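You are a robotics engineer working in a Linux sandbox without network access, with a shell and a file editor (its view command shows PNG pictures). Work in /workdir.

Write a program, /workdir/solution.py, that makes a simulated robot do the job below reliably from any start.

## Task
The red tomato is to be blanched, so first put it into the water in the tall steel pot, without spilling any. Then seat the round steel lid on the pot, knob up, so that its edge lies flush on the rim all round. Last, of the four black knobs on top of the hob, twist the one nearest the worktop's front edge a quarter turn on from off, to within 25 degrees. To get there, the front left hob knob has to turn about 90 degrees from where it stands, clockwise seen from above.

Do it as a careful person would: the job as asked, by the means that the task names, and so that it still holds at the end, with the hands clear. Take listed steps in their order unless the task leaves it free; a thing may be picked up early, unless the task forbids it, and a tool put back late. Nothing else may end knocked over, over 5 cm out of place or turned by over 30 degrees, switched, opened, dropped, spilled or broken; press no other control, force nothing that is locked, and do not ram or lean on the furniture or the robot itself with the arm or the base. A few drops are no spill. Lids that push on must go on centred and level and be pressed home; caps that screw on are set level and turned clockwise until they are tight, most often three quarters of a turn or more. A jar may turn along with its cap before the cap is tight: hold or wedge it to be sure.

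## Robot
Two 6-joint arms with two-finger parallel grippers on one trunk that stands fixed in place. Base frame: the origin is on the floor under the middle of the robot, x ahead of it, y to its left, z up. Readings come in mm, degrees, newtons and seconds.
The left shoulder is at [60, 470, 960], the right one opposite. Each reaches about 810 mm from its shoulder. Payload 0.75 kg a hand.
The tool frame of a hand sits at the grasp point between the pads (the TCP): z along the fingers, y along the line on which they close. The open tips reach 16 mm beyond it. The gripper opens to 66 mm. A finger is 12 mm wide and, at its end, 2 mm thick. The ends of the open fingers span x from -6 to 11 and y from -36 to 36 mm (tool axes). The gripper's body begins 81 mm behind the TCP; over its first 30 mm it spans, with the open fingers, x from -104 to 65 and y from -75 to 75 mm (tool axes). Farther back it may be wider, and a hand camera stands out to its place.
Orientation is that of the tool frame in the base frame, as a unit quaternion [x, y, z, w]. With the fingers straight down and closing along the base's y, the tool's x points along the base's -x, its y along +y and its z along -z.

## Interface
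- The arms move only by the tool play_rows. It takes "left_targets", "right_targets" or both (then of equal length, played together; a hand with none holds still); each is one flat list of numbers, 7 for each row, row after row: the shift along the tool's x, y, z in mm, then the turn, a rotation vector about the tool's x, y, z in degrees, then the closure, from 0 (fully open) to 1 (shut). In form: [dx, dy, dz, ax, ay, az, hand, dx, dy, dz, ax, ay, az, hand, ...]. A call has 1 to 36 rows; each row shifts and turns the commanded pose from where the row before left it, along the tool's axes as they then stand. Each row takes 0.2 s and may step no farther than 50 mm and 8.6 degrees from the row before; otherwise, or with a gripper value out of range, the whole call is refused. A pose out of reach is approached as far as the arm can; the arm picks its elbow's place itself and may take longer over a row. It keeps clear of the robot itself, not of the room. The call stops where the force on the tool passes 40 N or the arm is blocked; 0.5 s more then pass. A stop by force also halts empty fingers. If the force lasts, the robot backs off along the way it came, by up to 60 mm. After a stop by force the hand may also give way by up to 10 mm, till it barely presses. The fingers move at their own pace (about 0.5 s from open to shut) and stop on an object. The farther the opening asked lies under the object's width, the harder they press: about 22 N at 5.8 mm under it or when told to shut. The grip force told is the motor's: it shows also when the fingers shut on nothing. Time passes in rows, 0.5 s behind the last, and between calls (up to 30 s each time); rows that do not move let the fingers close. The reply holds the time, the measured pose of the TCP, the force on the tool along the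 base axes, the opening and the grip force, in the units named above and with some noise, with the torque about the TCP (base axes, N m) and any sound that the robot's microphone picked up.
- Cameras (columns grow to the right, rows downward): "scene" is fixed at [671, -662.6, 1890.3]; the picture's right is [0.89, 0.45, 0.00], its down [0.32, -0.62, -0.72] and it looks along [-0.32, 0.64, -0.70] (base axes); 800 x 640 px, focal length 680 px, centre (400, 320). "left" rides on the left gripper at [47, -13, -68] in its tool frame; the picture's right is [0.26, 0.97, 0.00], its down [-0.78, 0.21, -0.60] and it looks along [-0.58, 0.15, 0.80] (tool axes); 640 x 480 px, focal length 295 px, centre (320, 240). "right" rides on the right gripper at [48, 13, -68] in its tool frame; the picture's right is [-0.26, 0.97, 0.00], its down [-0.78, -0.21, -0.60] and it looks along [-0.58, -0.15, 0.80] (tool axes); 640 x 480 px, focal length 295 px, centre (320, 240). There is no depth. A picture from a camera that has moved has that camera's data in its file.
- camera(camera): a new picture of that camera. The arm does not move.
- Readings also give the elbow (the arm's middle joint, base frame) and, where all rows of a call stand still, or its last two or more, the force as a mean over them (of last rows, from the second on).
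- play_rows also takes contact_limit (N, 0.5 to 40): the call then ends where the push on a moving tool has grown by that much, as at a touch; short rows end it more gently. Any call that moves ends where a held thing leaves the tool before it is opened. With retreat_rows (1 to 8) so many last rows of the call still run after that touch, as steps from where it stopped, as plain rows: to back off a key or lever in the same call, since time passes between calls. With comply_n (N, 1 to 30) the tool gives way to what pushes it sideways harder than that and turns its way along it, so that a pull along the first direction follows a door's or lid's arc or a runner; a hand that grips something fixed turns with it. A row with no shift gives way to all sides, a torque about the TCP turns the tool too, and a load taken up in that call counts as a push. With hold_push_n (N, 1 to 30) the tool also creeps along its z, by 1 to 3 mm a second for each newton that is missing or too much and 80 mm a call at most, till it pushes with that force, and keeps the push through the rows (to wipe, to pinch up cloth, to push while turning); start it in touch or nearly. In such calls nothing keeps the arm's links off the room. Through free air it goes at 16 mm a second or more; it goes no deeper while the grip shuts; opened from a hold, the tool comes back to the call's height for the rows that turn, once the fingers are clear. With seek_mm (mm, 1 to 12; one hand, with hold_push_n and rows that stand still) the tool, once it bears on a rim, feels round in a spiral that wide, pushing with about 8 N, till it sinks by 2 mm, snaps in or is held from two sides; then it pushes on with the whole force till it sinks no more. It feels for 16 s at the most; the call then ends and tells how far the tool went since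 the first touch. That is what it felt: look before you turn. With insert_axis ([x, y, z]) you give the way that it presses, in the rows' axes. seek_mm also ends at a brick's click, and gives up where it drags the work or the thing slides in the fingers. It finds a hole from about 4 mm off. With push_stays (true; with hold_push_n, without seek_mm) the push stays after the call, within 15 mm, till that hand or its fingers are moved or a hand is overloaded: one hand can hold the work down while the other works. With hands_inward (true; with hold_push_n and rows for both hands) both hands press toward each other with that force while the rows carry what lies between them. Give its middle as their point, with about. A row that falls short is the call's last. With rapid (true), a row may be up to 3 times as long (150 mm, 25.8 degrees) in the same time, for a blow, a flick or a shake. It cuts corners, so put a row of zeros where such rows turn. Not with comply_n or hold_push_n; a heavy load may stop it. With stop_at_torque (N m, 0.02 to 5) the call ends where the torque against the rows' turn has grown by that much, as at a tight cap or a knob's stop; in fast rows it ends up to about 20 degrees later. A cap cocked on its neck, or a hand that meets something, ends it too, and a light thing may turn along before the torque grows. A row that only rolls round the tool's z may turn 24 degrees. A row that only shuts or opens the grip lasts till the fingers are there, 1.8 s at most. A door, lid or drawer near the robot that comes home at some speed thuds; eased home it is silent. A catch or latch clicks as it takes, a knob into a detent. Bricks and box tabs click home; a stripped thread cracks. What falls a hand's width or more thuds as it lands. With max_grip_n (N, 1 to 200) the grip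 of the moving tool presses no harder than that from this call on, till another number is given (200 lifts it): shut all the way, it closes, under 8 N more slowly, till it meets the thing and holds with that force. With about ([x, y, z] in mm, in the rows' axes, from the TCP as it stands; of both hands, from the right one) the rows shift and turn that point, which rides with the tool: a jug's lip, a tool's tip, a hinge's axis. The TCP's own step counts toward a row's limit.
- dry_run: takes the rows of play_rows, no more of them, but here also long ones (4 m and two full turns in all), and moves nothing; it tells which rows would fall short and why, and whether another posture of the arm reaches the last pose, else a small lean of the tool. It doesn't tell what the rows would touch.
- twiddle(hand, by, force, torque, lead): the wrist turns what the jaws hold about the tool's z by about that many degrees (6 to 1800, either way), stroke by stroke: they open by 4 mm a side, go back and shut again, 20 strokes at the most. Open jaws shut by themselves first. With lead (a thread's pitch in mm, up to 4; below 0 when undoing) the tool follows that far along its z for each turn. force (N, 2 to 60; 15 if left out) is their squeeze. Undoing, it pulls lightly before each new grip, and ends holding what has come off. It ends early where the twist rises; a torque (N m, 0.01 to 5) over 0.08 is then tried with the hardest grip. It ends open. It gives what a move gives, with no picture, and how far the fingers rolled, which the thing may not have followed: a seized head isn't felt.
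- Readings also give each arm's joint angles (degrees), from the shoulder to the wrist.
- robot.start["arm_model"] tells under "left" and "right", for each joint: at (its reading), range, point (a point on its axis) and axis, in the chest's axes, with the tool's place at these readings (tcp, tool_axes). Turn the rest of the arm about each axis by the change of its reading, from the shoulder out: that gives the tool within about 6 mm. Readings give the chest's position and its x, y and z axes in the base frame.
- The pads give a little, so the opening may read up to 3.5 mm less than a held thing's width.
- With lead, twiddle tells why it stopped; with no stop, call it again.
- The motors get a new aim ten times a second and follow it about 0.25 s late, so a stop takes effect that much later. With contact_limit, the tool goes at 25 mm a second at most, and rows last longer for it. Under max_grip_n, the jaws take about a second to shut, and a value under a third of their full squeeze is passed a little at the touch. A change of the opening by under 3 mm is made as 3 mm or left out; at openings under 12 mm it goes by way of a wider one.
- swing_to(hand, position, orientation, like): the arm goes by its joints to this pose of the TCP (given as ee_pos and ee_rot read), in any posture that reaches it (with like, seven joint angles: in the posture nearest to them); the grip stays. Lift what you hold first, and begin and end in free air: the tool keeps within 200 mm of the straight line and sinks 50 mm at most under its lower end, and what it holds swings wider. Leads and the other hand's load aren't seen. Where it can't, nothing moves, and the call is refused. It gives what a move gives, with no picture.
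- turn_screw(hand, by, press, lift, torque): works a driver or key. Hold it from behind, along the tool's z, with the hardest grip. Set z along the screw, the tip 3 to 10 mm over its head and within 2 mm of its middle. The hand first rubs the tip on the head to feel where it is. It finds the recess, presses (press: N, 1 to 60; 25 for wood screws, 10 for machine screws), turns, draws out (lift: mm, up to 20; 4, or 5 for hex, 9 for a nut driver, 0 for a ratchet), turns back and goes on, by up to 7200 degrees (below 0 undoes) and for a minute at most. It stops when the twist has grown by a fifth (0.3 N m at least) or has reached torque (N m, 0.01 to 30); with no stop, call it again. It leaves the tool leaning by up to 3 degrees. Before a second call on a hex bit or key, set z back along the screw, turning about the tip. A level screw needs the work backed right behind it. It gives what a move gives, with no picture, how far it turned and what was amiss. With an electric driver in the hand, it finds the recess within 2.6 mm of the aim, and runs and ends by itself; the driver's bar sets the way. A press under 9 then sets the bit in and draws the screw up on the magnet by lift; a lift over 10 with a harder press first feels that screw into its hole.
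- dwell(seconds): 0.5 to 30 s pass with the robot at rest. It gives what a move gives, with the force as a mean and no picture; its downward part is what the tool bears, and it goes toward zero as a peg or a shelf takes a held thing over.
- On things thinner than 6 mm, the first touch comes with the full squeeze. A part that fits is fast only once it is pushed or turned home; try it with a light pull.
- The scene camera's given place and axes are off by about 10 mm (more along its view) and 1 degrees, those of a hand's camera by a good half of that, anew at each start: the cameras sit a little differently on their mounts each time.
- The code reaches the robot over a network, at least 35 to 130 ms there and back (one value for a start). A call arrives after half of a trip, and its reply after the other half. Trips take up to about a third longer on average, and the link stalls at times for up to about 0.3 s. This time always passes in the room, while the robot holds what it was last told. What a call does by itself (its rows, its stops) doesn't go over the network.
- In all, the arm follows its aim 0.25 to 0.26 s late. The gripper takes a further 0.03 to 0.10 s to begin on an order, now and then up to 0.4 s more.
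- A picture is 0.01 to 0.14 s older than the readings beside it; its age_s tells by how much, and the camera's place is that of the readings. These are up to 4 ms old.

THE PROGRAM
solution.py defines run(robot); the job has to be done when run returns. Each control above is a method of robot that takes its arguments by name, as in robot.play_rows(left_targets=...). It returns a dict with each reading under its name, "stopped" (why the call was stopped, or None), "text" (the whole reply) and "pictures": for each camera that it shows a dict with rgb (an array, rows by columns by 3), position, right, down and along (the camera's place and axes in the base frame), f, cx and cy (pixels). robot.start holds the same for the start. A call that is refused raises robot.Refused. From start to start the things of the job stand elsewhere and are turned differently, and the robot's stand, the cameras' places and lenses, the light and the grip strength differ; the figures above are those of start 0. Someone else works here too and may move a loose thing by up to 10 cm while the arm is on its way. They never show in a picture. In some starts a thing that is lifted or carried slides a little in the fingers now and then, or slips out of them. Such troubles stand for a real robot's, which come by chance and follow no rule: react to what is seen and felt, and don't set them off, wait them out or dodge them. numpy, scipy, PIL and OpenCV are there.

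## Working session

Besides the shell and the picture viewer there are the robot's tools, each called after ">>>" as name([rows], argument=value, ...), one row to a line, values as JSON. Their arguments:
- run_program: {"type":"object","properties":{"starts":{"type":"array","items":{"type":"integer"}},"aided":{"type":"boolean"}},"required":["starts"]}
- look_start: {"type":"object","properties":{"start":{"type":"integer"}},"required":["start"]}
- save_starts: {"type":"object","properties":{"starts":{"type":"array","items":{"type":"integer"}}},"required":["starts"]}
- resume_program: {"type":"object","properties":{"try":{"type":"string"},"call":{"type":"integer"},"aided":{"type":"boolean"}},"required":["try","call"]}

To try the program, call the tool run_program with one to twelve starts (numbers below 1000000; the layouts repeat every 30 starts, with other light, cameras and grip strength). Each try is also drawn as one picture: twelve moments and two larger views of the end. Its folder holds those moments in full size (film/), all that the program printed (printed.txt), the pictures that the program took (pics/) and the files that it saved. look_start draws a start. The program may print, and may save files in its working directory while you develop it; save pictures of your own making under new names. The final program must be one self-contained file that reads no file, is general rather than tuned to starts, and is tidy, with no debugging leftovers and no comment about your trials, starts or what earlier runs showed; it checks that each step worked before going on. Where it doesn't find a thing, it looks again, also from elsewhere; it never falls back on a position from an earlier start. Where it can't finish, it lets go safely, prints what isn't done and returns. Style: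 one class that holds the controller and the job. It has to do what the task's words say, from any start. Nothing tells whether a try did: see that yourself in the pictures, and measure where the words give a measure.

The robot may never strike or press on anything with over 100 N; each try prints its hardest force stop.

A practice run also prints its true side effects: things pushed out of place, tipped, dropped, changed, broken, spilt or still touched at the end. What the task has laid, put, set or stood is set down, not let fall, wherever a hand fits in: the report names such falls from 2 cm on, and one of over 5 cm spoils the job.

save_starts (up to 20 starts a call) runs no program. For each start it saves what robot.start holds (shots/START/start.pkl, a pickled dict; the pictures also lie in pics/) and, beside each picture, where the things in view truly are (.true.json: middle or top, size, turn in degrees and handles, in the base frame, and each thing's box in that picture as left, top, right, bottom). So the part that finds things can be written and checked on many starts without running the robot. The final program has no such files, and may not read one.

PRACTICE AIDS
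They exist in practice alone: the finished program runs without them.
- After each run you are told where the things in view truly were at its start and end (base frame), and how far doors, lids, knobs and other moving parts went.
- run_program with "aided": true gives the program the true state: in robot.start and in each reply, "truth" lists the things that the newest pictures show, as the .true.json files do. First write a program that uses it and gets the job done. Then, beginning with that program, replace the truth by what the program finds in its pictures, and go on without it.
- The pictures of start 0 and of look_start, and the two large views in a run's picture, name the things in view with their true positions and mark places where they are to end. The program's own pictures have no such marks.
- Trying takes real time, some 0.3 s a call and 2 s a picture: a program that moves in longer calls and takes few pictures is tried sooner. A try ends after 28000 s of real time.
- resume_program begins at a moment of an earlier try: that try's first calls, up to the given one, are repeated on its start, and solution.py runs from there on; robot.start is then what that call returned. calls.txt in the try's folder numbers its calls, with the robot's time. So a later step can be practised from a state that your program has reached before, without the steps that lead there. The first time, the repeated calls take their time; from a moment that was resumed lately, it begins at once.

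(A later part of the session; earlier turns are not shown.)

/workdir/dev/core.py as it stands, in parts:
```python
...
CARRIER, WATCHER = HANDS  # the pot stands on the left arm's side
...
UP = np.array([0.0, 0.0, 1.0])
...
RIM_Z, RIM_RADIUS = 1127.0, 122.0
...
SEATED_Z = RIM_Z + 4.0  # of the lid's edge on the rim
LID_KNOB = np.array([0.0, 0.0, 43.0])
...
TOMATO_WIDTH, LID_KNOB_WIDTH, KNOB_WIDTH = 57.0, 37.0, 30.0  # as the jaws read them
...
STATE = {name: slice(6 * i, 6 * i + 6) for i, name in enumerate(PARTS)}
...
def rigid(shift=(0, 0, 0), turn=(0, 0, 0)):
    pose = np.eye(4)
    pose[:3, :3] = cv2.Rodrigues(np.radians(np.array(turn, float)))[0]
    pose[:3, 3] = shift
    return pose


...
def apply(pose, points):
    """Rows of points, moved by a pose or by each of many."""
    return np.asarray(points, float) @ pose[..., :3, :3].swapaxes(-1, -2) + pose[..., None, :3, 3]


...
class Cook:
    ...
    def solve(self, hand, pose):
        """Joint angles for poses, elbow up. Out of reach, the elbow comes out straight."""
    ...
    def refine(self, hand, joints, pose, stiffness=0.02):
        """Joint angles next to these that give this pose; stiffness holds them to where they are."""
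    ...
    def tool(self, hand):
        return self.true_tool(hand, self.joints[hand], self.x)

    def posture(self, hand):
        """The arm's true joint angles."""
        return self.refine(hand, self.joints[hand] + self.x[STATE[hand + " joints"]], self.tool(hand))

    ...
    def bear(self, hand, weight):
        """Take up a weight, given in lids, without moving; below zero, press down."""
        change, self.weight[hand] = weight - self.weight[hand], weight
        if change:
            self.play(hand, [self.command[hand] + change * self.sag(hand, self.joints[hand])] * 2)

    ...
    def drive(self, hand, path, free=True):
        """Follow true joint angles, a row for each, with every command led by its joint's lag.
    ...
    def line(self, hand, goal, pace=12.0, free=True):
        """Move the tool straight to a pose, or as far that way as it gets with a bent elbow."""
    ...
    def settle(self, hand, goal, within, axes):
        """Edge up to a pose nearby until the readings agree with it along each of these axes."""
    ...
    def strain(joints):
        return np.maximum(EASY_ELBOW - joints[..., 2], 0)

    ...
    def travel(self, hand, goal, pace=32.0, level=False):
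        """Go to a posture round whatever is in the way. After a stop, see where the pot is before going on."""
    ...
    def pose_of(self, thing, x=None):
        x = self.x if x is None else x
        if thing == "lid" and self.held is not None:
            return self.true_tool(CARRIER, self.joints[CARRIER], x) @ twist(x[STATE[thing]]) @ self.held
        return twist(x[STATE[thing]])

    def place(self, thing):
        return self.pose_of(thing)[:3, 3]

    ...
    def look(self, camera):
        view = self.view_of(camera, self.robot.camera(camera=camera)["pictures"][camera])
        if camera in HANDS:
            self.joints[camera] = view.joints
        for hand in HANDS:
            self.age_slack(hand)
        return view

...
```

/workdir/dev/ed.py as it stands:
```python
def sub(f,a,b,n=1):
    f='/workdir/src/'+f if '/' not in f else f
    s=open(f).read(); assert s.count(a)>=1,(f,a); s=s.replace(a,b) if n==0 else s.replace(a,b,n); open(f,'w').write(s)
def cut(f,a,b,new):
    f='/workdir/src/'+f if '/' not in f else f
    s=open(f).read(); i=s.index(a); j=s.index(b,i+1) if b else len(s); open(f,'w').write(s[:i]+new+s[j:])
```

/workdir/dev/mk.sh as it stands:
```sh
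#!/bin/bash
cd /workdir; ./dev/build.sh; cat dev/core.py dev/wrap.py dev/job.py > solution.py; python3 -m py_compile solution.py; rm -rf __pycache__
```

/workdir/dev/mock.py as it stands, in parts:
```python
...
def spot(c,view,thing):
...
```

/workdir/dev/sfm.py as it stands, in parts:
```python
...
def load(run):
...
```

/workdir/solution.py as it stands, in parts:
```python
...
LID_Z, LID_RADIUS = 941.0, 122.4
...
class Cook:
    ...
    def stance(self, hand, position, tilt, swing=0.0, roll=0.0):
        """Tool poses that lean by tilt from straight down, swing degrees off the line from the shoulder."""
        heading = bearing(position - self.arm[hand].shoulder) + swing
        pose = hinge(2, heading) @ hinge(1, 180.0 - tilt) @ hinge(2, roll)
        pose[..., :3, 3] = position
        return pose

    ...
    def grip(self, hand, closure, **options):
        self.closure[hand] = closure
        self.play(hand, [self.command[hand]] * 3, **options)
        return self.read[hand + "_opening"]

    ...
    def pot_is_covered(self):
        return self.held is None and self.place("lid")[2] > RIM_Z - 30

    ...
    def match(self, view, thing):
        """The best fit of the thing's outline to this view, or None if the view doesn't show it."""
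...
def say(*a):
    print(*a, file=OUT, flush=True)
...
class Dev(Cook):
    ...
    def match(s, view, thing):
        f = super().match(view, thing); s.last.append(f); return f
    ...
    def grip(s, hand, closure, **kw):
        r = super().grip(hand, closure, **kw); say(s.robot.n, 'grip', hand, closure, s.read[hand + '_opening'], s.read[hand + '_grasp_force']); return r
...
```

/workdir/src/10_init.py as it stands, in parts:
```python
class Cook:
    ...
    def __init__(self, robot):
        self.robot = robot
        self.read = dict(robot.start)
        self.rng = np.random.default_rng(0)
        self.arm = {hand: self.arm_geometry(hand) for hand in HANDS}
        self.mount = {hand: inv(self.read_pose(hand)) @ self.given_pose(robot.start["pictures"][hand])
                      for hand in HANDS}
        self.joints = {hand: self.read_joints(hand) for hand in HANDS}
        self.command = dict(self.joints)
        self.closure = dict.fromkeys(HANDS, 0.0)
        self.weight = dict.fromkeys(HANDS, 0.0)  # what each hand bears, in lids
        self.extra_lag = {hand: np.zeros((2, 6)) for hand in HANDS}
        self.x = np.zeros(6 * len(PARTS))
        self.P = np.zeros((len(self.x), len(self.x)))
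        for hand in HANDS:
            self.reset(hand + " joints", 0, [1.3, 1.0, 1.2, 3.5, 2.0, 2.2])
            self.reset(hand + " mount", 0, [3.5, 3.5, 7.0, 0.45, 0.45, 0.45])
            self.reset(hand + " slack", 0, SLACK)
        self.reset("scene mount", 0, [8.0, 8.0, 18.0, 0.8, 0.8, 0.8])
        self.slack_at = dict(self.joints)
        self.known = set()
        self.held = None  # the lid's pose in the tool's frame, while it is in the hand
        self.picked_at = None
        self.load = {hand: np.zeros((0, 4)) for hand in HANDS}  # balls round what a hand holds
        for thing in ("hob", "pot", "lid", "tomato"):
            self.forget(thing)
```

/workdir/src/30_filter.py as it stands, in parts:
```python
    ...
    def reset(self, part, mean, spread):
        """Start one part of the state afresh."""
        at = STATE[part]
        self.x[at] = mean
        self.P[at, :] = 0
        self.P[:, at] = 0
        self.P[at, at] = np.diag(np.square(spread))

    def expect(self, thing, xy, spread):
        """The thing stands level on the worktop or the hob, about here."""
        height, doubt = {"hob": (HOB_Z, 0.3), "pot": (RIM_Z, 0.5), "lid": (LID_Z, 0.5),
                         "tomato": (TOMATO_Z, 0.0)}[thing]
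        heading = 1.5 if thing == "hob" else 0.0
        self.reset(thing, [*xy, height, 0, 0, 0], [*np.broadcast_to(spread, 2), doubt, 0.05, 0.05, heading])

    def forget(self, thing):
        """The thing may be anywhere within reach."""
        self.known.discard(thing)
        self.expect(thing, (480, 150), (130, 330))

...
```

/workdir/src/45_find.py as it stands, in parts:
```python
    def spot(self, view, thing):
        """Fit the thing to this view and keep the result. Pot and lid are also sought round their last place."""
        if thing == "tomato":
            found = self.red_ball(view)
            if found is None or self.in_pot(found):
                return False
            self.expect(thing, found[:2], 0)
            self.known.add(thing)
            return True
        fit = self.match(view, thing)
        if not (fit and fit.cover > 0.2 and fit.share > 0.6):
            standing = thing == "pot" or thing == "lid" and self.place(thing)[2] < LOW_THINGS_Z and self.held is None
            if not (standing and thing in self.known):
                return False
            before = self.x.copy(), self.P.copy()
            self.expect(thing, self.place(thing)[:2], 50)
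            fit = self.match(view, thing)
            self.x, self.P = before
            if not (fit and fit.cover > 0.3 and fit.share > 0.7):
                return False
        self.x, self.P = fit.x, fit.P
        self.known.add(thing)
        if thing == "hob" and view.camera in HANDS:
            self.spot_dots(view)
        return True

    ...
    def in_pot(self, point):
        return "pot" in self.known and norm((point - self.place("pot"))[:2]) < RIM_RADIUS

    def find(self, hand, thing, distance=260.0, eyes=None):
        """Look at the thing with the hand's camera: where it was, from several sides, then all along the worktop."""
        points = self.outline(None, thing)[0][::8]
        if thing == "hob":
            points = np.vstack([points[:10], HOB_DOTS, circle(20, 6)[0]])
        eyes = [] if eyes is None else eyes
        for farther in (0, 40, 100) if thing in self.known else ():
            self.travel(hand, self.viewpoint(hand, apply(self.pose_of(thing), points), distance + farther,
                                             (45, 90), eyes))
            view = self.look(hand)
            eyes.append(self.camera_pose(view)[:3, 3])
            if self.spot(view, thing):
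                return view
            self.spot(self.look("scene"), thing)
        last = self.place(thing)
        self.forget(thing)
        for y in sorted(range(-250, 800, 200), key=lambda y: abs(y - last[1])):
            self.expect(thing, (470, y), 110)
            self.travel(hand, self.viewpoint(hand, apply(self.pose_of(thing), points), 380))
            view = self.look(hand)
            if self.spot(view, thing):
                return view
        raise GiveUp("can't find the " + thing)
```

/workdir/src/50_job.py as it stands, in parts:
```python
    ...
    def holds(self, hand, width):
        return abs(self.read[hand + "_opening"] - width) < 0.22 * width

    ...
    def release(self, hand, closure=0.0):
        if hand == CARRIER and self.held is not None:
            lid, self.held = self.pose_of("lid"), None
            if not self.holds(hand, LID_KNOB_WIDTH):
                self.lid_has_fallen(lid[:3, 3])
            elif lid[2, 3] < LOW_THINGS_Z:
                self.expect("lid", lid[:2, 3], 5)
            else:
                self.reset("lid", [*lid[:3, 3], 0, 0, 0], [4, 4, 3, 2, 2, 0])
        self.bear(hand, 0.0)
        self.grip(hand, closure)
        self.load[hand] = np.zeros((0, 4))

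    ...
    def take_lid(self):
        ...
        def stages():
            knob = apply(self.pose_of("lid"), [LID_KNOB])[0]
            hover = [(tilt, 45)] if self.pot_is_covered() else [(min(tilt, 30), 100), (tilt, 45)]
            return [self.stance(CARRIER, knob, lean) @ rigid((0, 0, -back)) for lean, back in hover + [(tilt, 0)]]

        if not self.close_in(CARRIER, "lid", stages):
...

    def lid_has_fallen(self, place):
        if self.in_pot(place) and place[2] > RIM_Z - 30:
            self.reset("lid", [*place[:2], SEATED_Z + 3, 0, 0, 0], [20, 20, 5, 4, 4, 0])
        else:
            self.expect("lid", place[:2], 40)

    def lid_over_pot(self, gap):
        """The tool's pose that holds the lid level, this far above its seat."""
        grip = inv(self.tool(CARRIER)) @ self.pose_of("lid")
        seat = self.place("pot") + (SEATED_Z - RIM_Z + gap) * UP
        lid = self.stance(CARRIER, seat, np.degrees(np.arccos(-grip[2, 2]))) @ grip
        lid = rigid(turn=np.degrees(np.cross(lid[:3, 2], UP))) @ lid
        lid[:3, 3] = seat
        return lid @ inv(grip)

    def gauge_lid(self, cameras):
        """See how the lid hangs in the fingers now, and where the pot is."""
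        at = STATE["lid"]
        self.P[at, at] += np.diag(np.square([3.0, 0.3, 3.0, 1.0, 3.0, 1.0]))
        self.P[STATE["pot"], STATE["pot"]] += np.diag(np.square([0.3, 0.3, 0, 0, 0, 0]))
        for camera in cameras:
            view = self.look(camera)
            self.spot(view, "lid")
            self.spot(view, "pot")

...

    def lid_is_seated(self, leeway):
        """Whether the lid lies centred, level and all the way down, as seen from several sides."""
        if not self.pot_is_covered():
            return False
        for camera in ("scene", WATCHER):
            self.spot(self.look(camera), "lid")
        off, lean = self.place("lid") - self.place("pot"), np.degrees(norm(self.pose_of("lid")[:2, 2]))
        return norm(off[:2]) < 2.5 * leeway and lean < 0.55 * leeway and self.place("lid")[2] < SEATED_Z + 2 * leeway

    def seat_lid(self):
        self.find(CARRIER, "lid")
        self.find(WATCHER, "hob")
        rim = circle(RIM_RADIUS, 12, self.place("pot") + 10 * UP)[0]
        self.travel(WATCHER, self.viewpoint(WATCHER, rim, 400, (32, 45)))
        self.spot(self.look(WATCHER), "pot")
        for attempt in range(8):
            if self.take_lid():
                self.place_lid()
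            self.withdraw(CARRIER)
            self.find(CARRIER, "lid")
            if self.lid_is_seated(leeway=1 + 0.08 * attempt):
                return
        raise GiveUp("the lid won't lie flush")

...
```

```bash
cd /workdir; python3 dev/sm.py 016 | cut -c1-230| sed 's/  */ /g'; sed -n '/== take_lid/,/== turn_knob/p' runs/016_start28/out.txt | grep -v " see " | cut -c1-120 | sed 's/  */ /g' | head -50
```

```text
016_start19: tom1 lid1 knob1 F25 el55 w58.0/37.7/29.9 rel z972.[-1.3 1.9 2.5] ang87.0 T tilt [-0.1 0.2] rel [0.7 1.2 3.4] [1120, 1180] NO:0s-hob,23l-pot,51s-pot 
 13 see left tomato ok moved [ 6.6 -9. 0. ] err [ 7.9 3.4 956. ]
016_start28: tom1 lid2 knob1 F37 el31 w56.5/37.8/31.0 rel z991.[-0.4 0.9 1.1] ang87.0 T tilt [-0.3 -0.1] rel [-0.8 0.9 4.2] [1120, 1180] NO:26l-pot,48l-lid,59l-lid,94r-hob 
 STOPPED 29 stopped in row 6 (left hand): the force on the tool passed i
 29 t61 left rows 14 to [ 661. 135. 1185.] tilt 64 miss [ -24.4 -8.5 -139.8] F [ 19. -10. 10.] w 65.9 FAILED
 49 see scene lid ok None 0.48/1.00/1.7 moved [85.6 -7. -0.1] err [ -6.7 6.5 -19. ] tilt [ 0. -0.]
 == take_lid -> False
 STOPPED 52 short ow 2: the arm can't take that pose from this posture; shor
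 52 t104 left rows 18 to [ 526. 420. 1160.] tilt 52 miss [ 6. 58.9 -122.8] F [ 1. 4. -6.] w 65.9 FAILED
 == lid_is_seated -> False
016_start29: tom1 lid1 knob1 F33 el40 w55.4/37.3/30.8 rel z986.[ 0.3 0.6 -0.5] ang87.0 T tilt [-0.4 -0.1] rel [0.3 1.4 4.7] [1120, 1182] NO:25l-pot,43l-lid,57s-pot,73r-hob 
== take_lid
42 t91 left rows 14 to [ 557. 474. 1071.] tilt 30 miss [-0.6 1.7 9.1] F [0. 1. 5.] w 65.9 
44 t95 left rows 14 to [ 567. 474. 1005.] tilt 62 miss [-0. -4.4 5.7] F [ 2. -2. 7.] w 65.9 
45 t96 left rows 1 to [ 567. 474. 1005.] tilt 62 miss [-0.4 -4.2 2.3] F [ 2. -1. 5.] w 65.9 
46 t97 left rows 1 to [ 567. 474. 1005.] tilt 62 miss [-1.1 -2.9 -0.4] F [-9. -1. 0.] w 65.9 
47 t98 left rows 1 to [ 567. 474. 1005.] tilt 62 miss [-0.9 -1.3 -0.7] F [-9. -2. 1.] w 65.9 
== take_lid -> False
== withdraw left
50 grip left 0.0 65.9 0.1
51 t102 left rows 6 to [ 526. 473. 1026.] tilt 62 miss [ 1.4 0. -1.1] F [17. 1. -4.] w 65.9 
== find left lid
STOPPED 52 short ow 2: the arm can't take that pose from this posture; short by 7.0 mm and 2.0 degrees)
52 t104 left rows 18 to [ 526. 420. 1160.] tilt 52 miss [ 6. 58.9 -122.8] F [ 1. 4. -6.] w 65.9 FAILED
54 t111 left rows 22 to [ 526. 420. 1160.] tilt 52 miss [-1.9 -2.6 2. ] F [-10. -3. -7.] w 65.9 
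== lid_is_seated
== lid_is_seated -> False
== take_lid
56 t115 left rows 17 to [ 642. 467. 1071.] tilt 30 miss [ 0.4 -1.3 2.8] F [-26. 1. -12.] w 65.9 
58 t119 left rows 14 to [ 652. 467. 1005.] tilt 62 miss [ 0.9 -0.4 1.6] F [5. 0. 7.] w 65.9 
61 t122 left rows 6 to [692. 467. 984.] tilt 62 miss [0.7 0. 0.4] F [-21. -0. -1.] w 65.9 
62 grip left 1.0 37.8 27.1
64 t127 left rows 7 to [ 694. 468. 1054.] tilt 62 miss [-0.2 -1.6 5.2] F [ 0. -0. -14.] w 37.8 
== take_lid -> True
== place_lid
66 t134 left rows 23 to [ 617. 139. 1196.] tilt 62 miss [-3.6 -5.7 -3.6] F [-23. 15. -15.] w 37.8 
69 t137 left rows 4 to [ 617. 140. 1187.] tilt 62 miss [-5.5 -5.2 -0.6] F [ 29. -20. 11.] w 37.8 
70 t138 left rows 1 to [ 617. 140. 1187.] tilt 62 miss [-0.8 -2.8 0.4] F [-23. 13. -16.] w 37.8 
71 t139 left rows 1 to [ 617. 140. 1187.] tilt 62 miss [-0.7 -2.3 0.3] F [-20. 10. -13.] w 37.8 
72 t140 left rows 1 to [ 617. 140. 1187.] tilt 62 miss [-0.2 -1.2 -3.1] F [ 4. -2. 6.] w 37.8 
73 t141 left rows 1 to [ 617. 140. 1187.] tilt 62 miss [-1.6 1.2 -1.7] F [ 20. -13. 3.] w 37.8 
74 t142 left rows 1 to [ 617. 140. 1187.] tilt 62 miss [-0.4 1.9 -0.5] F [-25. 14. -17.] w 37.8 
75 t143 left rows 1 to [ 617. 140. 1187.] tilt 62 miss [-1.8 -1.3 0.2] F [-18. 12. -12.] w 37.8 
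76 t144 left rows 1 to [ 617. 140. 1187.] tilt 62 miss [-0.2 0.1 1.6] F [-26. 15. -18.] w 37.8 
79 t147 left rows 6 to [ 617. 139. 1174.] tilt 62 miss [0.1 1.3 0.4] F [ 29. -18. 10.] w 37.8 
81 t149 left rows 1 to [ 617. 139. 1174.] tilt 62 miss [-0.3 0.9 -0. ] F [-19. 11. -7.] w 37.8 
== withdraw left
83 grip left 0.0 65.9 0.0
84 t153 left rows 6 to [ 582. 159. 1196.] tilt 62 miss [-0.1 -2. -5.1] F [ 21. -12. 10.] w 65.9 
== find left lid
85 t158 left rows 18 to [ 512. 201. 1257.] tilt 59 miss [ 0.2 -0.3 0.3] F [ 20. -10. 13.] w 65.9 
== lid_is_seated
== lid_is_seated -> True
== turn_knob
```

```bash
cd /workdir && python3 - <<'E'
import sys; sys.path.insert(0,'dev')
from ed import *
cut('50_job.py','''    def gauge_lid(self''','''    def lid_is_seated''','''    def gauge_lid(self, cameras, things=("lid", "pot")):
        """See how the lid hangs in the fingers now, and where the pot is."""
        self.P[STATE["lid"], STATE["lid"]] += np.diag(np.square([3.0, 0.3, 3.0, 1.0, 3.0, 1.0]))
        self.P[STATE["pot"], STATE["pot"]] += np.diag(np.square([0.3, 0.3, 0, 0, 0, 0]))
        for camera in cameras:
            view = self.look(camera)
            for thing in things:
                self.spot(view, thing)

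    def centre_lid(self):
        """Slide the lid on the rim until its knob stands over the pot's middle."""
        for _ in range(4):
            off = self.place("pot") + (SEATED_Z - RIM_Z) * UP + LID_KNOB - apply(self.pose_of("lid"), [LID_KNOB])[0]
            off[2] = min(off[2], 0)
            if norm(off[:2]) < 0.8 and off[2] > -3:
                break
            centred = self.refine(CARRIER, self.posture(CARRIER), rigid(off) @ self.tool(CARRIER))
            self.drive(CARRIER, [centred], free=False)

    def place_lid(self):
        """Carry the lid over the pot, line it up there and set it down."""
        self.gauge_lid(["scene"])
        gap = max(32 - self.strain(self.solve(CARRIER, self.lid_over_pot(32))), 20)
        self.travel(CARRIER, self.solve(CARRIER, self.lid_over_pot(gap)), pace=22.0, level=True)
        for _ in range(6):
            if not self.holds(CARRIER, LID_KNOB_WIDTH):
                return
            self.gauge_lid(["scene", WATCHER])
            off, lean = self.place("lid") - self.place("pot"), np.degrees(norm(self.pose_of("lid")[:2, 2]))
            if norm(off[:2]) < 2 and off[2] < 24 and lean < 1.2:
                break
            goal = self.lid_over_pot(13 if norm(off[:2]) < 15 else gap)
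            self.line(CARRIER, goal, pace=8.0)
            self.settle(CARRIER, goal, (1.2, 1.2, 3.0), np.eye(3))
        self.line(CARRIER, self.lid_over_pot(0), pace=4.0, free=False)
        self.bear(CARRIER, -0.8)
        self.centre_lid()
        self.gauge_lid(["scene", WATCHER], ["lid"])
        self.centre_lid()

''')
E
./dev/mk.sh; python3 dev/mock.py 5
```

```text
['5'] t112 tom [  0.  -0. 965.] lid [ 0.2 -0.3  4. ] ang90 stops 0 calls 49 {'left': np.float64(66.0), 'right': np.float64(49.5)} mock4398
```

>>> run_program(starts=[36,42,47,54,57], aided=true)

```text
start 36: the program ran to its end; ended at 145 s after 78 calls; force stops 0; side effects: none; picture: runs/017_start36/film.png
truly, at the start (base frame, mm): tomato middle [294.0, -39.0, 955.0], turned -91.0 degrees; stock pot middle [422.0, 208.0, 1032.0], turned -176.0 degrees; stock pot lid middle [422.0, 513.0, 960.0], turned -174.0 degrees; front left hob knob middle [375.0, -218.0, 945.0], turned to 0.0 degrees (shut 0.0, open 165.0); dial middle [500.0, -400.0, 978.0], turned to 0.0 degrees (shut 0.0, open 355.0); kitchen timer middle [500.0, -400.0, 947.0], turned -90.0 degrees; lower microwave power dial middle [530.0, 730.0, 1110.0], turned to 180.0 degrees (shut 0.0, open 180.0); back left hob knob middle [437.0, -218.0, 945.0], turned to 0.0 degrees (shut 0.0, open 165.0); lower microwave timer dial middle [530.0, 730.0, 1028.0], turned to 0.0 degrees (shut 0.0, open 300.0); upper microwave timer dial middle [515.0, 759.0, 1280.0], turned to 0.0 degrees (shut 0.0, open 300.0); back right hob knob middle [499.0, -218.0, 945.0], turned to 0.0 degrees (shut 0.0, open 165.0); front right hob knob middle [561.0, -218.0, 945.0], turned to 0.0 degrees (shut 0.0, open 165.0)
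truly, at the end (base frame, mm): stock pot middle [422.0, 208.0, 1032.0], turned -175.0 degrees; stock pot lid middle [421.0, 207.0, 1150.0], turned 142.0 degrees; front left hob knob middle [375.0, -218.0, 945.0], turned to 89.4 degrees (shut 0.0, open 165.0); dial middle [500.0, -400.0, 978.0], turned to 0.0 degrees (shut 0.0, open 355.0); kitchen timer middle [500.0, -400.0, 947.0], turned -90.0 degrees; upper microwave timer dial middle [515.0, 759.0, 1280.0], turned to 0.0 degrees (shut 0.0, open 300.0); lower microwave power dial middle [530.0, 730.0, 1110.0], turned to 180.0 degrees (shut 0.0, open 180.0); lower microwave timer dial middle [530.0, 730.0, 1028.0], turned to 0.0 degrees (shut 0.0, open 300.0); back left hob knob middle [437.0, -218.0, 945.0], turned to 0.0 degrees (shut 0.0, open 165.0); back right hob knob middle [499.0, -218.0, 945.0], turned to 0.0 degrees (shut 0.0, open 165.0)
truly, parts that move: front left hob knob turns from 0 (shut) to 165 (open) degrees: 0 at the start, 0 to 89.4 on the way, 89.4 at the end; dial turns from 0 (shut) to 355 (open) degrees: 0 at the start, 0 to 0 on the way, 0 at the end; lower microwave power dial turns from 0 (shut) to 180 (open) degrees: 180 at the start, 180 to 180 on the way, 180 at the end; back left hob knob turns from 0 (shut) to 165 (open) degrees: 0 at the start, 0 to 0 on the way, 0 at the end; lower microwave timer dial turns from 0 (shut) to 300 (open) degrees: 0 at the start, 0 to 0 on the way, 0 at the end; upper microwave timer dial turns from 0 (shut) to 300 (open) degrees: 0 at the start, 0 to 0 on the way, 0 at the end; back right hob knob turns from 0 (shut) to 165 (open) degrees: 0 at the start, 0 to 0 on the way, 0 at the end; front right hob knob turns from 0 (shut) to 165 (open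) degrees: 0 at the start, 0 to 0 on the way, 0 at the end

start 42: the program ran to its end; ended at 175 s after 99 calls; force stops 0; side effects: none; picture: runs/017_start42/film.png
truly, at the start (base frame, mm): tomato middle [394.0, -39.0, 955.0], turned -91.0 degrees; stock pot middle [546.0, 183.0, 1032.0], turned 6.0 degrees; stock pot lid middle [518.0, 523.0, 960.0], turned -178.0 degrees; front left hob knob middle [475.0, -218.0, 945.0], turned to 0.0 degrees (shut 0.0, open 165.0); dial middle [600.0, -400.0, 978.0], turned to 0.0 degrees (shut 0.0, open 355.0); kitchen timer middle [600.0, -400.0, 947.0], turned -90.0 degrees; back left hob knob middle [537.0, -218.0, 945.0], turned to 0.0 degrees (shut 0.0, open 165.0); lower microwave power dial middle [630.0, 730.0, 1110.0], turned to 180.0 degrees (shut 0.0, open 180.0); oven function dial middle [360.0, 197.0, 836.0], turned to 0.0 degrees (shut 0.0, open 180.0); lower microwave timer dial middle [630.0, 730.0, 1028.0], turned to 0.0 degrees (shut 0.0, open 300.0); back right hob knob middle [599.0, -218.0, 945.0], turned to 0.0 degrees (shut 0.0, open 165.0)
truly, at the end (base frame, mm): stock pot middle [546.0, 183.0, 1032.0], turned 6.0 degrees; stock pot lid middle [546.0, 184.0, 1150.0], turned 151.0 degrees; front left hob knob middle [475.0, -218.0, 945.0], turned to 89.8 degrees (shut 0.0, open 165.0); dial middle [600.0, -400.0, 978.0], turned to 0.0 degrees (shut 0.0, open 355.0); kitchen timer middle [600.0, -400.0, 947.0], turned -90.0 degrees; lower microwave power dial middle [630.0, 730.0, 1110.0], turned to 180.0 degrees (shut 0.0, open 180.0); back left hob knob middle [537.0, -218.0, 945.0], turned to 0.0 degrees (shut 0.0, open 165.0)
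truly, parts that move: front left hob knob turns from 0 (shut) to 165 (open) degrees: 0 at the start, 0 to 89.8 on the way, 89.8 at the end; dial turns from 0 (shut) to 355 (open) degrees: 0 at the start, 0 to 0 on the way, 0 at the end; back left hob knob turns from 0 (shut) to 165 (open) degrees: 0 at the start, 0 to 0 on the way, 0 at the end; lower microwave power dial turns from 0 (shut) to 180 (open) degrees: 180 at the start, 180 to 180 on the way, 180 at the end; oven function dial turns from 0 (shut) to 180 (open) degrees: 0 at the start, 0 to 0 on the way, 0 at the end; lower microwave timer dial turns from 0 (shut) to 300 (open) degrees: 0 at the start, 0 to 0 on the way, 0 at the end; back right hob knob turns from 0 (shut) to 165 (open) degrees: 0 at the start, 0 to 0 on the way, 0 at the end; upper microwave power dial turns from 0 (shut) to 180 (open) degrees: 180 at the start, 180 to 180 on the way, 180 at the end

start 47: the program ran to its end; ended at 163 s after 89 calls; force stops 0; side effects: none; picture: runs/017_start47/film.png
truly, at the start (base frame, mm): tomato middle [394.0, -39.0, 955.0], turned -91.0 degrees; stock pot middle [493.0, 161.0, 1032.0], turned -89.0 degrees; stock pot lid middle [483.0, 534.0, 960.0], turned 101.0 degrees; front left hob knob middle [475.0, -218.0, 945.0], turned to 0.0 degrees (shut 0.0, open 165.0); dial middle [600.0, -400.0, 978.0], turned to 0.0 degrees (shut 0.0, open 355.0); kitchen timer middle [600.0, -400.0, 947.0], turned -90.0 degrees; back left hob knob middle [537.0, -218.0, 945.0], turned to 0.0 degrees (shut 0.0, open 165.0); lower microwave power dial middle [630.0, 730.0, 1110.0], turned to 180.0 degrees (shut 0.0, open 180.0); oven function dial middle [360.0, 197.0, 836.0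], turned to 0.0 degrees (shut 0.0, open 180.0); lower microwave timer dial middle [630.0, 730.0, 1028.0], turned to 0.0 degrees (shut 0.0, open 300.0); upper microwave timer dial middle [615.0, 759.0, 1280.0], turned to 0.0 degrees (shut 0.0, open 300.0); back right hob knob middle [599.0, -218.0, 945.0], turned to 0.0 degrees (shut 0.0, open 165.0)
truly, at the end (base frame, mm): stock pot middle [493.0, 161.0, 1032.0], turned -89.0 degrees; stock pot lid middle [492.0, 162.0, 1150.0], turned 65.0 degrees; front left hob knob middle [475.0, -218.0, 945.0], turned to 89.5 degrees (shut 0.0, open 165.0); dial middle [600.0, -400.0, 978.0], turned to 0.0 degrees (shut 0.0, open 355.0); kitchen timer middle [600.0, -400.0, 947.0], turned -90.0 degrees; upper microwave timer dial middle [615.0, 759.0, 1280.0], turned to 0.0 degrees (shut 0.0, open 300.0); lower microwave power dial middle [630.0, 730.0, 1110.0], turned to 180.0 degrees (shut 0.0, open 180.0); upper microwave power dial middle [615.0, 759.0, 1362.0], turned to 180.0 degrees (shut 0.0, open 180.0)
truly, parts that move: front left hob knob turns from 0 (shut) to 165 (open) degrees: 0 at the start, 0 to 89.5 on the way, 89.5 at the end; dial turns from 0 (shut) to 355 (open) degrees: 0 at the start, 0 to 0 on the way, 0 at the end; back left hob knob turns from 0 (shut) to 165 (open) degrees: 0 at the start, 0 to 0 on the way, 0 at the end; lower microwave power dial turns from 0 (shut) to 180 (open) degrees: 180 at the start, 180 to 180 on the way, 180 at the end; oven function dial turns from 0 (shut) to 180 (open) degrees: 0 at the start, 0 to 0 on the way, 0 at the end; lower microwave timer dial turns from 0 (shut) to 300 (open) degrees: 0 at the start, 0 to 0 on the way, 0 at the end; upper microwave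 timer dial turns from 0 (shut) to 300 (open) degrees: 0 at the start, 0 to 0 on the way, 0 at the end; back right hob knob turns from 0 (shut) to 165 (open) degrees: 0 at the start, 0 to 0 on the way, 0 at the end

start 54: the program ran to its end; ended at 146 s after 83 calls; force stops 0; side effects: none; picture: runs/017_start54/film.png
truly, at the start (base frame, mm): tomato middle [294.0, -39.0, 955.0], turned -91.0 degrees; stock pot middle [429.0, 147.0, 1032.0], turned -4.0 degrees; stock pot lid middle [508.0, 449.0, 960.0], turned 70.0 degrees; front left hob knob middle [375.0, -218.0, 945.0], turned to 0.0 degrees (shut 0.0, open 165.0); dial middle [500.0, -400.0, 978.0], turned to 0.0 degrees (shut 0.0, open 355.0); kitchen timer middle [500.0, -400.0, 947.0], turned -90.0 degrees; lower microwave power dial middle [530.0, 730.0, 1110.0], turned to 180.0 degrees (shut 0.0, open 180.0); back left hob knob middle [437.0, -218.0, 945.0], turned to 0.0 degrees (shut 0.0, open 165.0); lower microwave timer dial middle [530.0, 730.0, 1028.0], turned to 0.0 degrees (shut 0.0, open 300.0); upper microwave timer dial middle [515.0, 759.0, 1280.0], turned to 0.0 degrees (shut 0.0, open 300.0); upper microwave power dial middle [515.0, 759.0, 1362.0], turned to 180.0 degrees (shut 0.0, open 180.0); front right hob knob middle [561.0, -218.0, 945.0], turned to 0.0 degrees (shut 0.0, open 165.0); oven function dial middle [260.0, 197.0, 836.0], turned to 0.0 degrees (shut 0.0, open 180.0)
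truly, at the end (base frame, mm): stock pot middle [429.0, 147.0, 1032.0], turned -3.0 degrees; stock pot lid middle [429.0, 147.0, 1150.0], turned 31.0 degrees; front left hob knob middle [375.0, -218.0, 945.0], turned to 89.6 degrees (shut 0.0, open 165.0); dial middle [500.0, -400.0, 978.0], turned to 0.0 degrees (shut 0.0, open 355.0); kitchen timer middle [500.0, -400.0, 947.0], turned -90.0 degrees; upper microwave timer dial middle [515.0, 759.0, 1280.0], turned to 0.0 degrees (shut 0.0, open 300.0); lower microwave power dial middle [530.0, 730.0, 1110.0], turned to 180.0 degrees (shut 0.0, open 180.0); upper microwave power dial middle [515.0, 759.0, 1362.0], turned to 180.0 degrees (shut 0.0, open 180.0); lower microwave timer dial middle [530.0, 730.0, 1028.0], turned to 0.0 degrees (shut 0.0, open 300.0); back left hob knob middle [437.0, -218.0, 945.0], turned to 0.0 degrees (shut 0.0, open 165.0); back right hob knob middle [499.0, -218.0, 945.0], turned to 0.0 degrees (shut 0.0, open 165.0)
truly, parts that move: front left hob knob turns from 0 (shut) to 165 (open) degrees: 0 at the start, 0 to 89.6 on the way, 89.6 at the end; dial turns from 0 (shut) to 355 (open) degrees: 0 at the start, 0 to 0 on the way, 0 at the end; lower microwave power dial turns from 0 (shut) to 180 (open) degrees: 180 at the start, 180 to 180 on the way, 180 at the end; back left hob knob turns from 0 (shut) to 165 (open) degrees: 0 at the start, 0 to 0 on the way, 0 at the end; lower microwave timer dial turns from 0 (shut) to 300 (open) degrees: 0 at the start, 0 to 0 on the way, 0 at the end; upper microwave timer dial turns from 0 (shut) to 300 (open) degrees: 0 at the start, 0 to 0 on the way, 0 at the end; upper microwave power dial turns from 0 (shut) to 180 (open) degrees: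 180 at the start, 180 to 180 on the way, 180 at the end; front right hob knob turns from 0 (shut) to 165 (open) degrees: 0 at the start, 0 to 0 on the way, 0 at the end

start 57: the program ran to its end; ended at 161 s after 91 calls; force stops 0; side effects: none; picture: runs/017_start57/film.png
truly, at the start (base frame, mm): tomato middle [294.0, -39.0, 955.0], turned -91.0 degrees; stock pot middle [421.0, 153.0, 1032.0], turned -10.0 degrees; stock pot lid middle [397.0, 510.0, 960.0], turned 40.0 degrees; front left hob knob middle [375.0, -218.0, 945.0], turned to 0.0 degrees (shut 0.0, open 165.0); dial middle [500.0, -400.0, 978.0], turned to 0.0 degrees (shut 0.0, open 355.0); kitchen timer middle [500.0, -400.0, 947.0], turned -90.0 degrees; lower microwave power dial middle [530.0, 730.0, 1110.0], turned to 180.0 degrees (shut 0.0, open 180.0); back left hob knob middle [437.0, -218.0, 945.0], turned to 0.0 degrees (shut 0.0, open 165.0); lower microwave timer dial middle [530.0, 730.0, 1028.0], turned to 0.0 degrees (shut 0.0, open 300.0); back right hob knob middle [499.0, -218.0, 945.0], turned to 0.0 degrees (shut 0.0, open 165.0); front right hob knob middle [561.0, -218.0, 945.0], turned to 0.0 degrees (shut 0.0, open 165.0); oven function dial middle [260.0, 197.0, 836.0], turned to 0.0 degrees (shut 0.0, open 180.0)
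truly, at the end (base frame, mm): stock pot middle [421.0, 153.0, 1032.0], turned -10.0 degrees; stock pot lid middle [421.0, 154.0, 1150.0], turned -3.0 degrees; front left hob knob middle [375.0, -218.0, 945.0], turned to 89.5 degrees (shut 0.0, open 165.0); dial middle [500.0, -400.0, 978.0], turned to 0.0 degrees (shut 0.0, open 355.0); kitchen timer middle [500.0, -400.0, 947.0], turned -90.0 degrees; lower microwave power dial middle [530.0, 730.0, 1110.0], turned to 180.0 degrees (shut 0.0, open 180.0); lower microwave timer dial middle [530.0, 730.0, 1028.0], turned to 0.0 degrees (shut 0.0, open 300.0); back left hob knob middle [437.0, -218.0, 945.0], turned to 0.0 degrees (shut 0.0, open 165.0); back right hob knob middle [499.0, -218.0, 945.0], turned to 0.0 degrees (shut 0.0, open 165.0)
truly, parts that move: front left hob knob turns from 0 (shut) to 165 (open) degrees: 0 at the start, 0 to 89.5 on the way, 89.5 at the end; dial turns from 0 (shut) to 355 (open) degrees: 0 at the start, 0 to 0 on the way, 0 at the end; lower microwave power dial turns from 0 (shut) to 180 (open) degrees: 180 at the start, 180 to 180 on the way, 180 at the end; back left hob knob turns from 0 (shut) to 165 (open) degrees: 0 at the start, 0 to 0 on the way, 0 at the end; lower microwave timer dial turns from 0 (shut) to 300 (open) degrees: 0 at the start, 0 to 0 on the way, 0 at the end; back right hob knob turns from 0 (shut) to 165 (open) degrees: 0 at the start, 0 to 0 on the way, 0 at the end; front right hob knob turns from 0 (shut) to 165 (open) degrees: 0 at the start, 0 to 0 on the way, 0 at the end; oven function dial turns from 0 (shut) to 180 (open) degrees: 0 at the start, 0 to 0 on the way, 0 at the end
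```

```bash
cd /workdir; python3 dev/sm.py 017 | cut -c1-200| sed 's/  */ /g'; for s in 42 47; do sed -n '/== place_lid/,/== turn_knob/p' runs/017_start$s/out.txt | grep -v " pot " | sed 's/err \[[^]]*\]//; s/  */ /g' | cut -c1-125 | tail -19; done
```

```text
017_start36: tom1 lid1 knob1 F31 el50 w57.7/37.4/30.1 rel z972.[ 1.1 0.6 -2.4] ang87.0 T tilt [-0.1 -0.1] rel [-0.6 -1.1 4.2] [1120, 1180] NO:22l-pot 
017_start42: tom1 lid2 knob1 F29 el51 w55.6/38.0/30.4 rel z972.[ 0.6 -2.3 3.3] ang87.0 T tilt [-0.3 0.1] rel [0.6 0.9 4.2] [1120, 1180] NO:42l-lid,51l-lid,63s-pot 
 43 see scene lid ok None 0.62/0.77/1.7 moved [-63.8 -54. 0. ] err [ -1. -3.5 -19. ] tilt [-0. -0.]
 == take_lid -> False
 == lid_is_seated -> False
017_start47: tom1 lid2 knob1 F27 el54 w54.9/37.6/30.0 rel z972.[ 0.3 -1.3 3.3] ang87.0 T tilt [-0. -0.1] rel [-0.6 1. 4. ] [1120, 1180] NO: 
 39 see left lid ok None 0.32/0.88/1.7 moved [ -3. -67. -0.] err [ -1.2 -1.6 -18.8] tilt [-0. 0.]
 == take_lid -> False
 == lid_is_seated -> False
017_start54: tom1 lid1 knob1 F28 el53 w55.4/37.3/30.0 rel z972.[0.8 0.2 0.1] ang90.0 T tilt [-0.3 -0.1] rel [-0.8 -0.3 4.2] [1120, 1180] NO:22l-pot,46s-pot,49s-pot 
017_start57: tom1 lid2 knob1 F26 el56 w55.0/37.2/29.5 rel z972.[ 1.7 1.1 -0.8] ang87.0 T tilt [-0.2 -0.2] rel [-0.5 0.2 4.6] [1120, 1180] NO:58s-pot 
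 38 see left lid ok None 0.49/0.94/1.8 moved [ 71.9 -30.1 0. ] err [ 6.6 -3.2 -18.8] tilt [-0. 0.]
 == take_lid -> False
 == lid_is_seated -> False
69 t121 left rows 1 to [ 545. 179. 1175.] tilt 47 miss [0.4 1.1 0.2] F [ 8. -6. 3.] w 38.0 
70 t122 left rows 1 to [ 545. 179. 1175.] tilt 47 miss [0.3 1.2 0.2] F [ 8. -5. 2.] w 38.0 
 71 see scene lid ok 0.62/0.93/0.7 moved [ 1.3 -0.9 -1. ] tilt [-0.3 0.5] rel [1.7 0.3 3.2]
 72 see right lid ok 0.51/0.72/1.3 moved [-0. 0.4 0.4] tilt [-0.4 0. ] rel [1.6 0.5 3.5]
73 t124 left rows 1 to [ 545. 180. 1175.] tilt 47 miss [ 0.9 0.7 -0. ] F [ 19. -13. 13.] w 38.0 
74 t125 left rows 1 to [ 545. 180. 1175.] tilt 47 miss [0.8 0.8 0. ] F [ 19. -10. 11.] w 38.0 
75 t126 left rows 1 to [ 545. 180. 1175.] tilt 47 miss [ 0.7 0.9 -0. ] F [10. -4. 3.] w 38.0 
76 t126 left rows 1 to [ 545. 180. 1175.] tilt 47 miss [0.6 0.9 0. ] F [ 8. -5. 3.] w 38.0 
== withdraw left
78 grip left 0.0 65.9 0.1
79 t131 left rows 6 to [ 516. 198. 1206.] tilt 47 miss [-0.4 0.5 1.3] F [ 17. -11. 10.] w 65.9 
== find left lid
80 t137 left rows 22 to [ 430. 307. 1310.] tilt 71 miss [0.3 0.1 0.1] F [ 8. -6. 7.] w 65.9 
 81 see left lid ok 0.96/0.96/0.5 moved [-0.3 0.5 1.4] tilt [-0.2 0.2] rel [0.7 1.4 4.9]
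== lid_is_seated
 82 see scene lid ok 0.83/0.89/0.5 moved [-0. 0. 0.1] tilt [-0.1 0.3] rel [0.8 1.5 4.9]
 83 see right lid ok 0.74/0.82/2.2 moved [-0. -0.4 -0.7] tilt [-0.3 0.1] rel [0.6 0.9 4.2]
== lid_is_seated -> True
== turn_knob
 58 see scene lid ok 0.68/0.88/0.2 moved [-0.1 -0.1 0.4] tilt [-0. 0.1] rel [-0.4 1. 19.6]
 59 see right lid ok 0.69/0.83/0.8 moved [-0.1 0.3 -0.2] tilt [-0. 0.1] rel [-0.7 1.2 19.3]
60 t110 left rows 6 to [ 493. 160. 1175.] tilt 41 miss [-1. 0.6 1.4] F [ 19. -13. 10.] w 37.6 
62 t112 left rows 1 to [ 493. 160. 1175.] tilt 42 miss [-0.9 0.1 0.9] F [-5. 3. 3.] w 37.6 
63 t113 left rows 1 to [ 493. 160. 1175.] tilt 42 miss [-0.8 0. 0.9] F [-12. 8. -4.] w 37.6 
 64 see scene lid ok 0.61/0.84/0.3 moved [-0.3 0.2 0.5] tilt [ 0.3 -0.3] rel [-0.8 0.1 5.4]
 65 see right lid ok 0.62/0.74/1.0 moved [-0.1 0.1 -0.1] tilt [ 0.1 -0.3] rel [-0.9 0.3 5.3]
66 t115 left rows 1 to [ 493. 160. 1175.] tilt 42 miss [-0.3 -0.2 0.7] F [ 1. -0. 11.] w 37.6 
== withdraw left
68 grip left 0.0 65.5 0.0
69 t120 left rows 6 to [ 468. 177. 1209.] tilt 42 miss [ 0.6 0.4 -3.1] F [ 1. -1. -8.] w 65.5 
== find left lid
70 t125 left rows 19 to [ 428. 310. 1296.] tilt 54 miss [-0.4 -0.9 -1.9] F [12. -8. 12.] w 65.5 
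 71 see left lid ok 0.95/0.95/0.5 moved [-0.5 1.4 -0.7] tilt [0.2 0.2] rel [-0.9 1.6 3.9]
== lid_is_seated
 72 see scene lid ok 0.79/0.86/1.2 moved [ 0.3 0.4 -0.4] tilt [ 0.2 -0.1] rel [-0.5 1.9 3.5]
 73 see right lid ok 0.78/0.78/1.8 moved [ 0.2 -0.8 0.5] tilt [-0. -0.1] rel [-0.6 1. 4. ]
== lid_is_seated -> True
== turn_knob
```

```bash
cd /workdir && for s in 16 25; do grep -v " see " runs/011_start$s/out.txt | grep -v "^\(left\|right\)_\|^left j" | grep -B5 -A1 "held thing" | cut -c1-130 | sed 's/  */ /g'; done; grep -h "see .* tomato ok" runs/01[3-7]*/out.txt | sed 's/  */ /g' | awk '{print $3,$7,$8,$9}' | tr -d '[]' | awk '$1=="left"{d=sqrt($2*$2+$3*$3); if(d>12) print}' | tr '\n' ';'; python3 - <<'E'
import pickle,glob,numpy as np
for d in sorted(glob.glob('runs/01[1-7]*')):
    try: L=pickle.load(open(d+'/log.pkl','rb'))[0]
    except: continue
    T=[t['centre'] for l in L for t in l[2].get('truth',[]) if t['name']=='tomato' and t['centre'][2]<958]
    P=[t['centre'] for l in L for t in l[2].get('truth',[]) if t['name']=='stock pot']
    if T and (np.ptp(T,axis=0).max()>3 or np.ptp(P,axis=0).max()>1): print(d,np.ptp(T,axis=0),np.ptp(P,axis=0))
E
```

```text
44 t86 left rows 6 to [452. 538. 984.] tilt 48 miss [ 0.2 -1.2 -1.8] F [-12. -1. 0.] w 66.0 
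45 grip left 1.0 37.4 27.2
47 t91 left rows 7 to [ 453. 538. 1053.] tilt 48 miss [1.3 0.7 2.5] F [ 3. 3. -13.] w 37.4 
== take_lid -> True
== place_lid
STOPPED 49 stopped in row 5 (left hand): the held thing left the tool; the commanded pose is now the measured one | clock: 95.2
49 t95 left rows 24 to [ 590. 202. 1205.] tilt 48 miss [-99.5 327.5 -75.6] F [ 1. -1. 1.] w 0.0 FAILED
43 t83 left rows 6 to [447. 524. 984.] tilt 51 miss [ 0.1 -1.1 -1. ] F [-12. -2. -0.] w 66.0 
44 grip left 1.0 37.2 26.0
46 t88 left rows 7 to [ 448. 523. 1054.] tilt 51 miss [ 1.8 -1.4 1.7] F [ 3. -1. -14.] w 37.2 
== take_lid -> True
== place_lid
STOPPED 48 stopped in row 7 (left hand): the held thing left the tool; the commanded pose is now the measured one | clock: 92.4
48 t92 left rows 24 to [ 605. 204. 1206.] tilt 52 miss [-108.6 302.2 -43.4] F [1. 0. 2.] w 0.0 FAILED
left  7.8 11.9;left 13.6 4.3 0.;left -13.3 -0.3 0.;left  5.2 -17.1;runs/011_start11 [1. 4. 0.] [0. 1. 0.]
runs/011_start28 [2. 4. 0.] [0. 0. 0.]
```

```bash
cd /workdir && python3 - <<'E'
import sys; sys.path.insert(0,'dev')
from ed import *
sub('10_init.py','''        self.picked_at = None
''','''        self.picked_at = None
        self.lid_astray = False  # once it has fallen or gone missing, it may lie askew
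''')
sub('30_filter.py','''        """The thing stands level on the worktop or the hob, about here."""
''','''        """The thing stands on the worktop or the hob, about here."""
        if thing == "lid" and self.lid_astray:
            return self.reset(thing, [*xy, LID_Z + 3, 0, 0, 0], [*np.broadcast_to(spread, 2), 5, 3, 3, 0])
''')
cut('45_find.py','''        fit = self.match(view, thing)
        if not (fit''','''        self.x, self.P = fit.x, fit.P
        self.known''','''        fit = self.match(view, thing)
        if not (fit and fit.cover > 0.2 and fit.share > 0.6):
            if thing not in self.known & {"pot", "lid"}:
                return False
            before = self.x.copy(), self.P.copy()
            self.doubt(thing)
            fit = self.match(view, thing)
            self.x, self.P = before
            if not (fit and fit.cover > 0.3 and fit.share > 0.7):
                return False
        if thing == "lid" and self.held is None and abs(fit.x[STATE["lid"]][2] - self.place("pot")[2]) < 1.5:
            return False  # the rim of the open pot
''')
sub('30_filter.py','''    def forget(self''','''    def doubt(self, thing):
        """The thing may have been moved, or have slid in the fingers or on the pot."""
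        if thing == "lid" and self.held is not None:
            self.reset(thing, self.x[STATE[thing]], [10, 3, 10, 4, 12, 4])
        elif thing == "lid" and self.pot_is_covered():
            self.reset(thing, [*self.place(thing)[:2], SEATED_Z + 6, 0, 0, 0], [25, 25, 8, 8, 8, 0])
        else:
            self.expect(thing, self.place(thing)[:2], 50)

    def forget(self''')
sub('45_find.py','''        last = self.place(thing)
''','''        last = self.place(thing)
        self.lid_astray |= thing == "lid" and thing in self.known
''')
cut('50_job.py','''    def lid_has_fallen''','''    def lid_over_pot''','')
cut('50_job.py','''            if not self.holds(hand, LID_KNOB_WIDTH):
                self.lid_has''','''        self.bear(hand, 0.0)''','''            fell = not self.holds(hand, LID_KNOB_WIDTH)
            self.lid_astray |= fell
            if self.in_pot(lid[:3, 3]):
                self.reset("lid", [*lid[:3, 3], 0, 0, 0], [4, 4, 3, 2, 2, 0])
            else:
                self.expect("lid", lid[:2, 3], 5)
            if fell:
                self.doubt("lid")
''')
sub('50_job.py','''            knob = apply(self.pose_of("lid"), [LID_KNOB])[0]
''','''            lid = self.pose_of("lid")
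            knob = apply(lid, [LID_KNOB])[0]
            askew = rigid(knob, np.degrees(np.cross(UP, lid[:3, 2]))) @ rigid(-knob)
''')
sub('50_job.py','''            return [self.stance(CARRIER, knob, lean) @ rigid((0, 0, -back)) for lean, back in hover + [(tilt, 0)]]
''','''            return [askew @ self.stance(CARRIER, knob, lean) @ rigid((0, 0, -back))
                    for lean, back in hover + [(tilt, 0)]]
''')
sub('50_job.py','''line it up there and set it down."""''','''line it up there and set it down; False if it left the hand before."""''')
sub('50_job.py','''            if not self.holds(CARRIER, LID_KNOB_WIDTH):
                return
''','''            if not self.holds(CARRIER, LID_KNOB_WIDTH):
                return False
''')
sub('50_job.py','''["lid"])
        self.centre_lid()
''','''["lid"])
        self.centre_lid()
        return self.holds(CARRIER, LID_KNOB_WIDTH)
''')
sub('50_job.py','''            if self.take_lid():
                self.place_lid()
''','''            placed = self.take_lid() and self.place_lid()
''')
sub('50_job.py','if self.lid_is_seated(leeway','if placed and self.lid_is_seated(leeway')
E
cat > dev/e7.py <<'E'


class Dev(Dev):
    n = 0
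    def place_lid(s):
        s.n += 1
        if s.n > 1: return super().place_lid()
        off = {422: (0, 45, 32), 546: (-60, 70, 40), 493: (40, 330, -60), 507: (0, 20, 32)}[round(s.T['pot'][0])]
        s.gauge_lid(['scene'])
        goal = rigid((off[0], off[1], 0)) @ s.lid_over_pot(off[2])
        if off[2] < 0:
            goal[:3, 3] = s.place('hob') + (170, 90, 160); goal = s.stance(CARRIER, goal[:3, 3] * [0, 0, 1] + [640, 430, 0], 41)
        s.travel(CARRIER, s.solve(CARRIER, goal), pace=22.0, level=True)
        s.grip(CARRIER, 0.0); s.grip(CARRIER, 0.0)
        say('DROPPED', [(t['centre'], t['tilt']) for t in s.robot.camera(camera='scene').get('truth', []) if t['name'] == 'stock pot lid'])
        return False
E
./dev/mk.sh; export OMP_NUM_THREADS=1; python3 dev/mock.py 5 sliplid latelid & python3 dev/mock.py 7 lostlid misspot; wait; cat dev/e7.py >> solution.py
```

```text
EVENT misspot EVENT lostlid ['7', 'lostlid', 'misspot'] t107 tom [  6.  -6. 965.] lid [-0.6  0.4  4. ] ang90 stops 0 calls 47 {'left': np.float64(66.0), 'right': np.float64(49.5)} mock4581
EVENT sliplid EVENT latelid ['5', 'sliplid', 'latelid'] t147 tom [  0.  -0. 965.] lid [-0.6  0.4  4. ] ang90 stops 2 calls 67 {'left': np.float64(66.0), 'right': np.float64(49.5)} mock4580
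```

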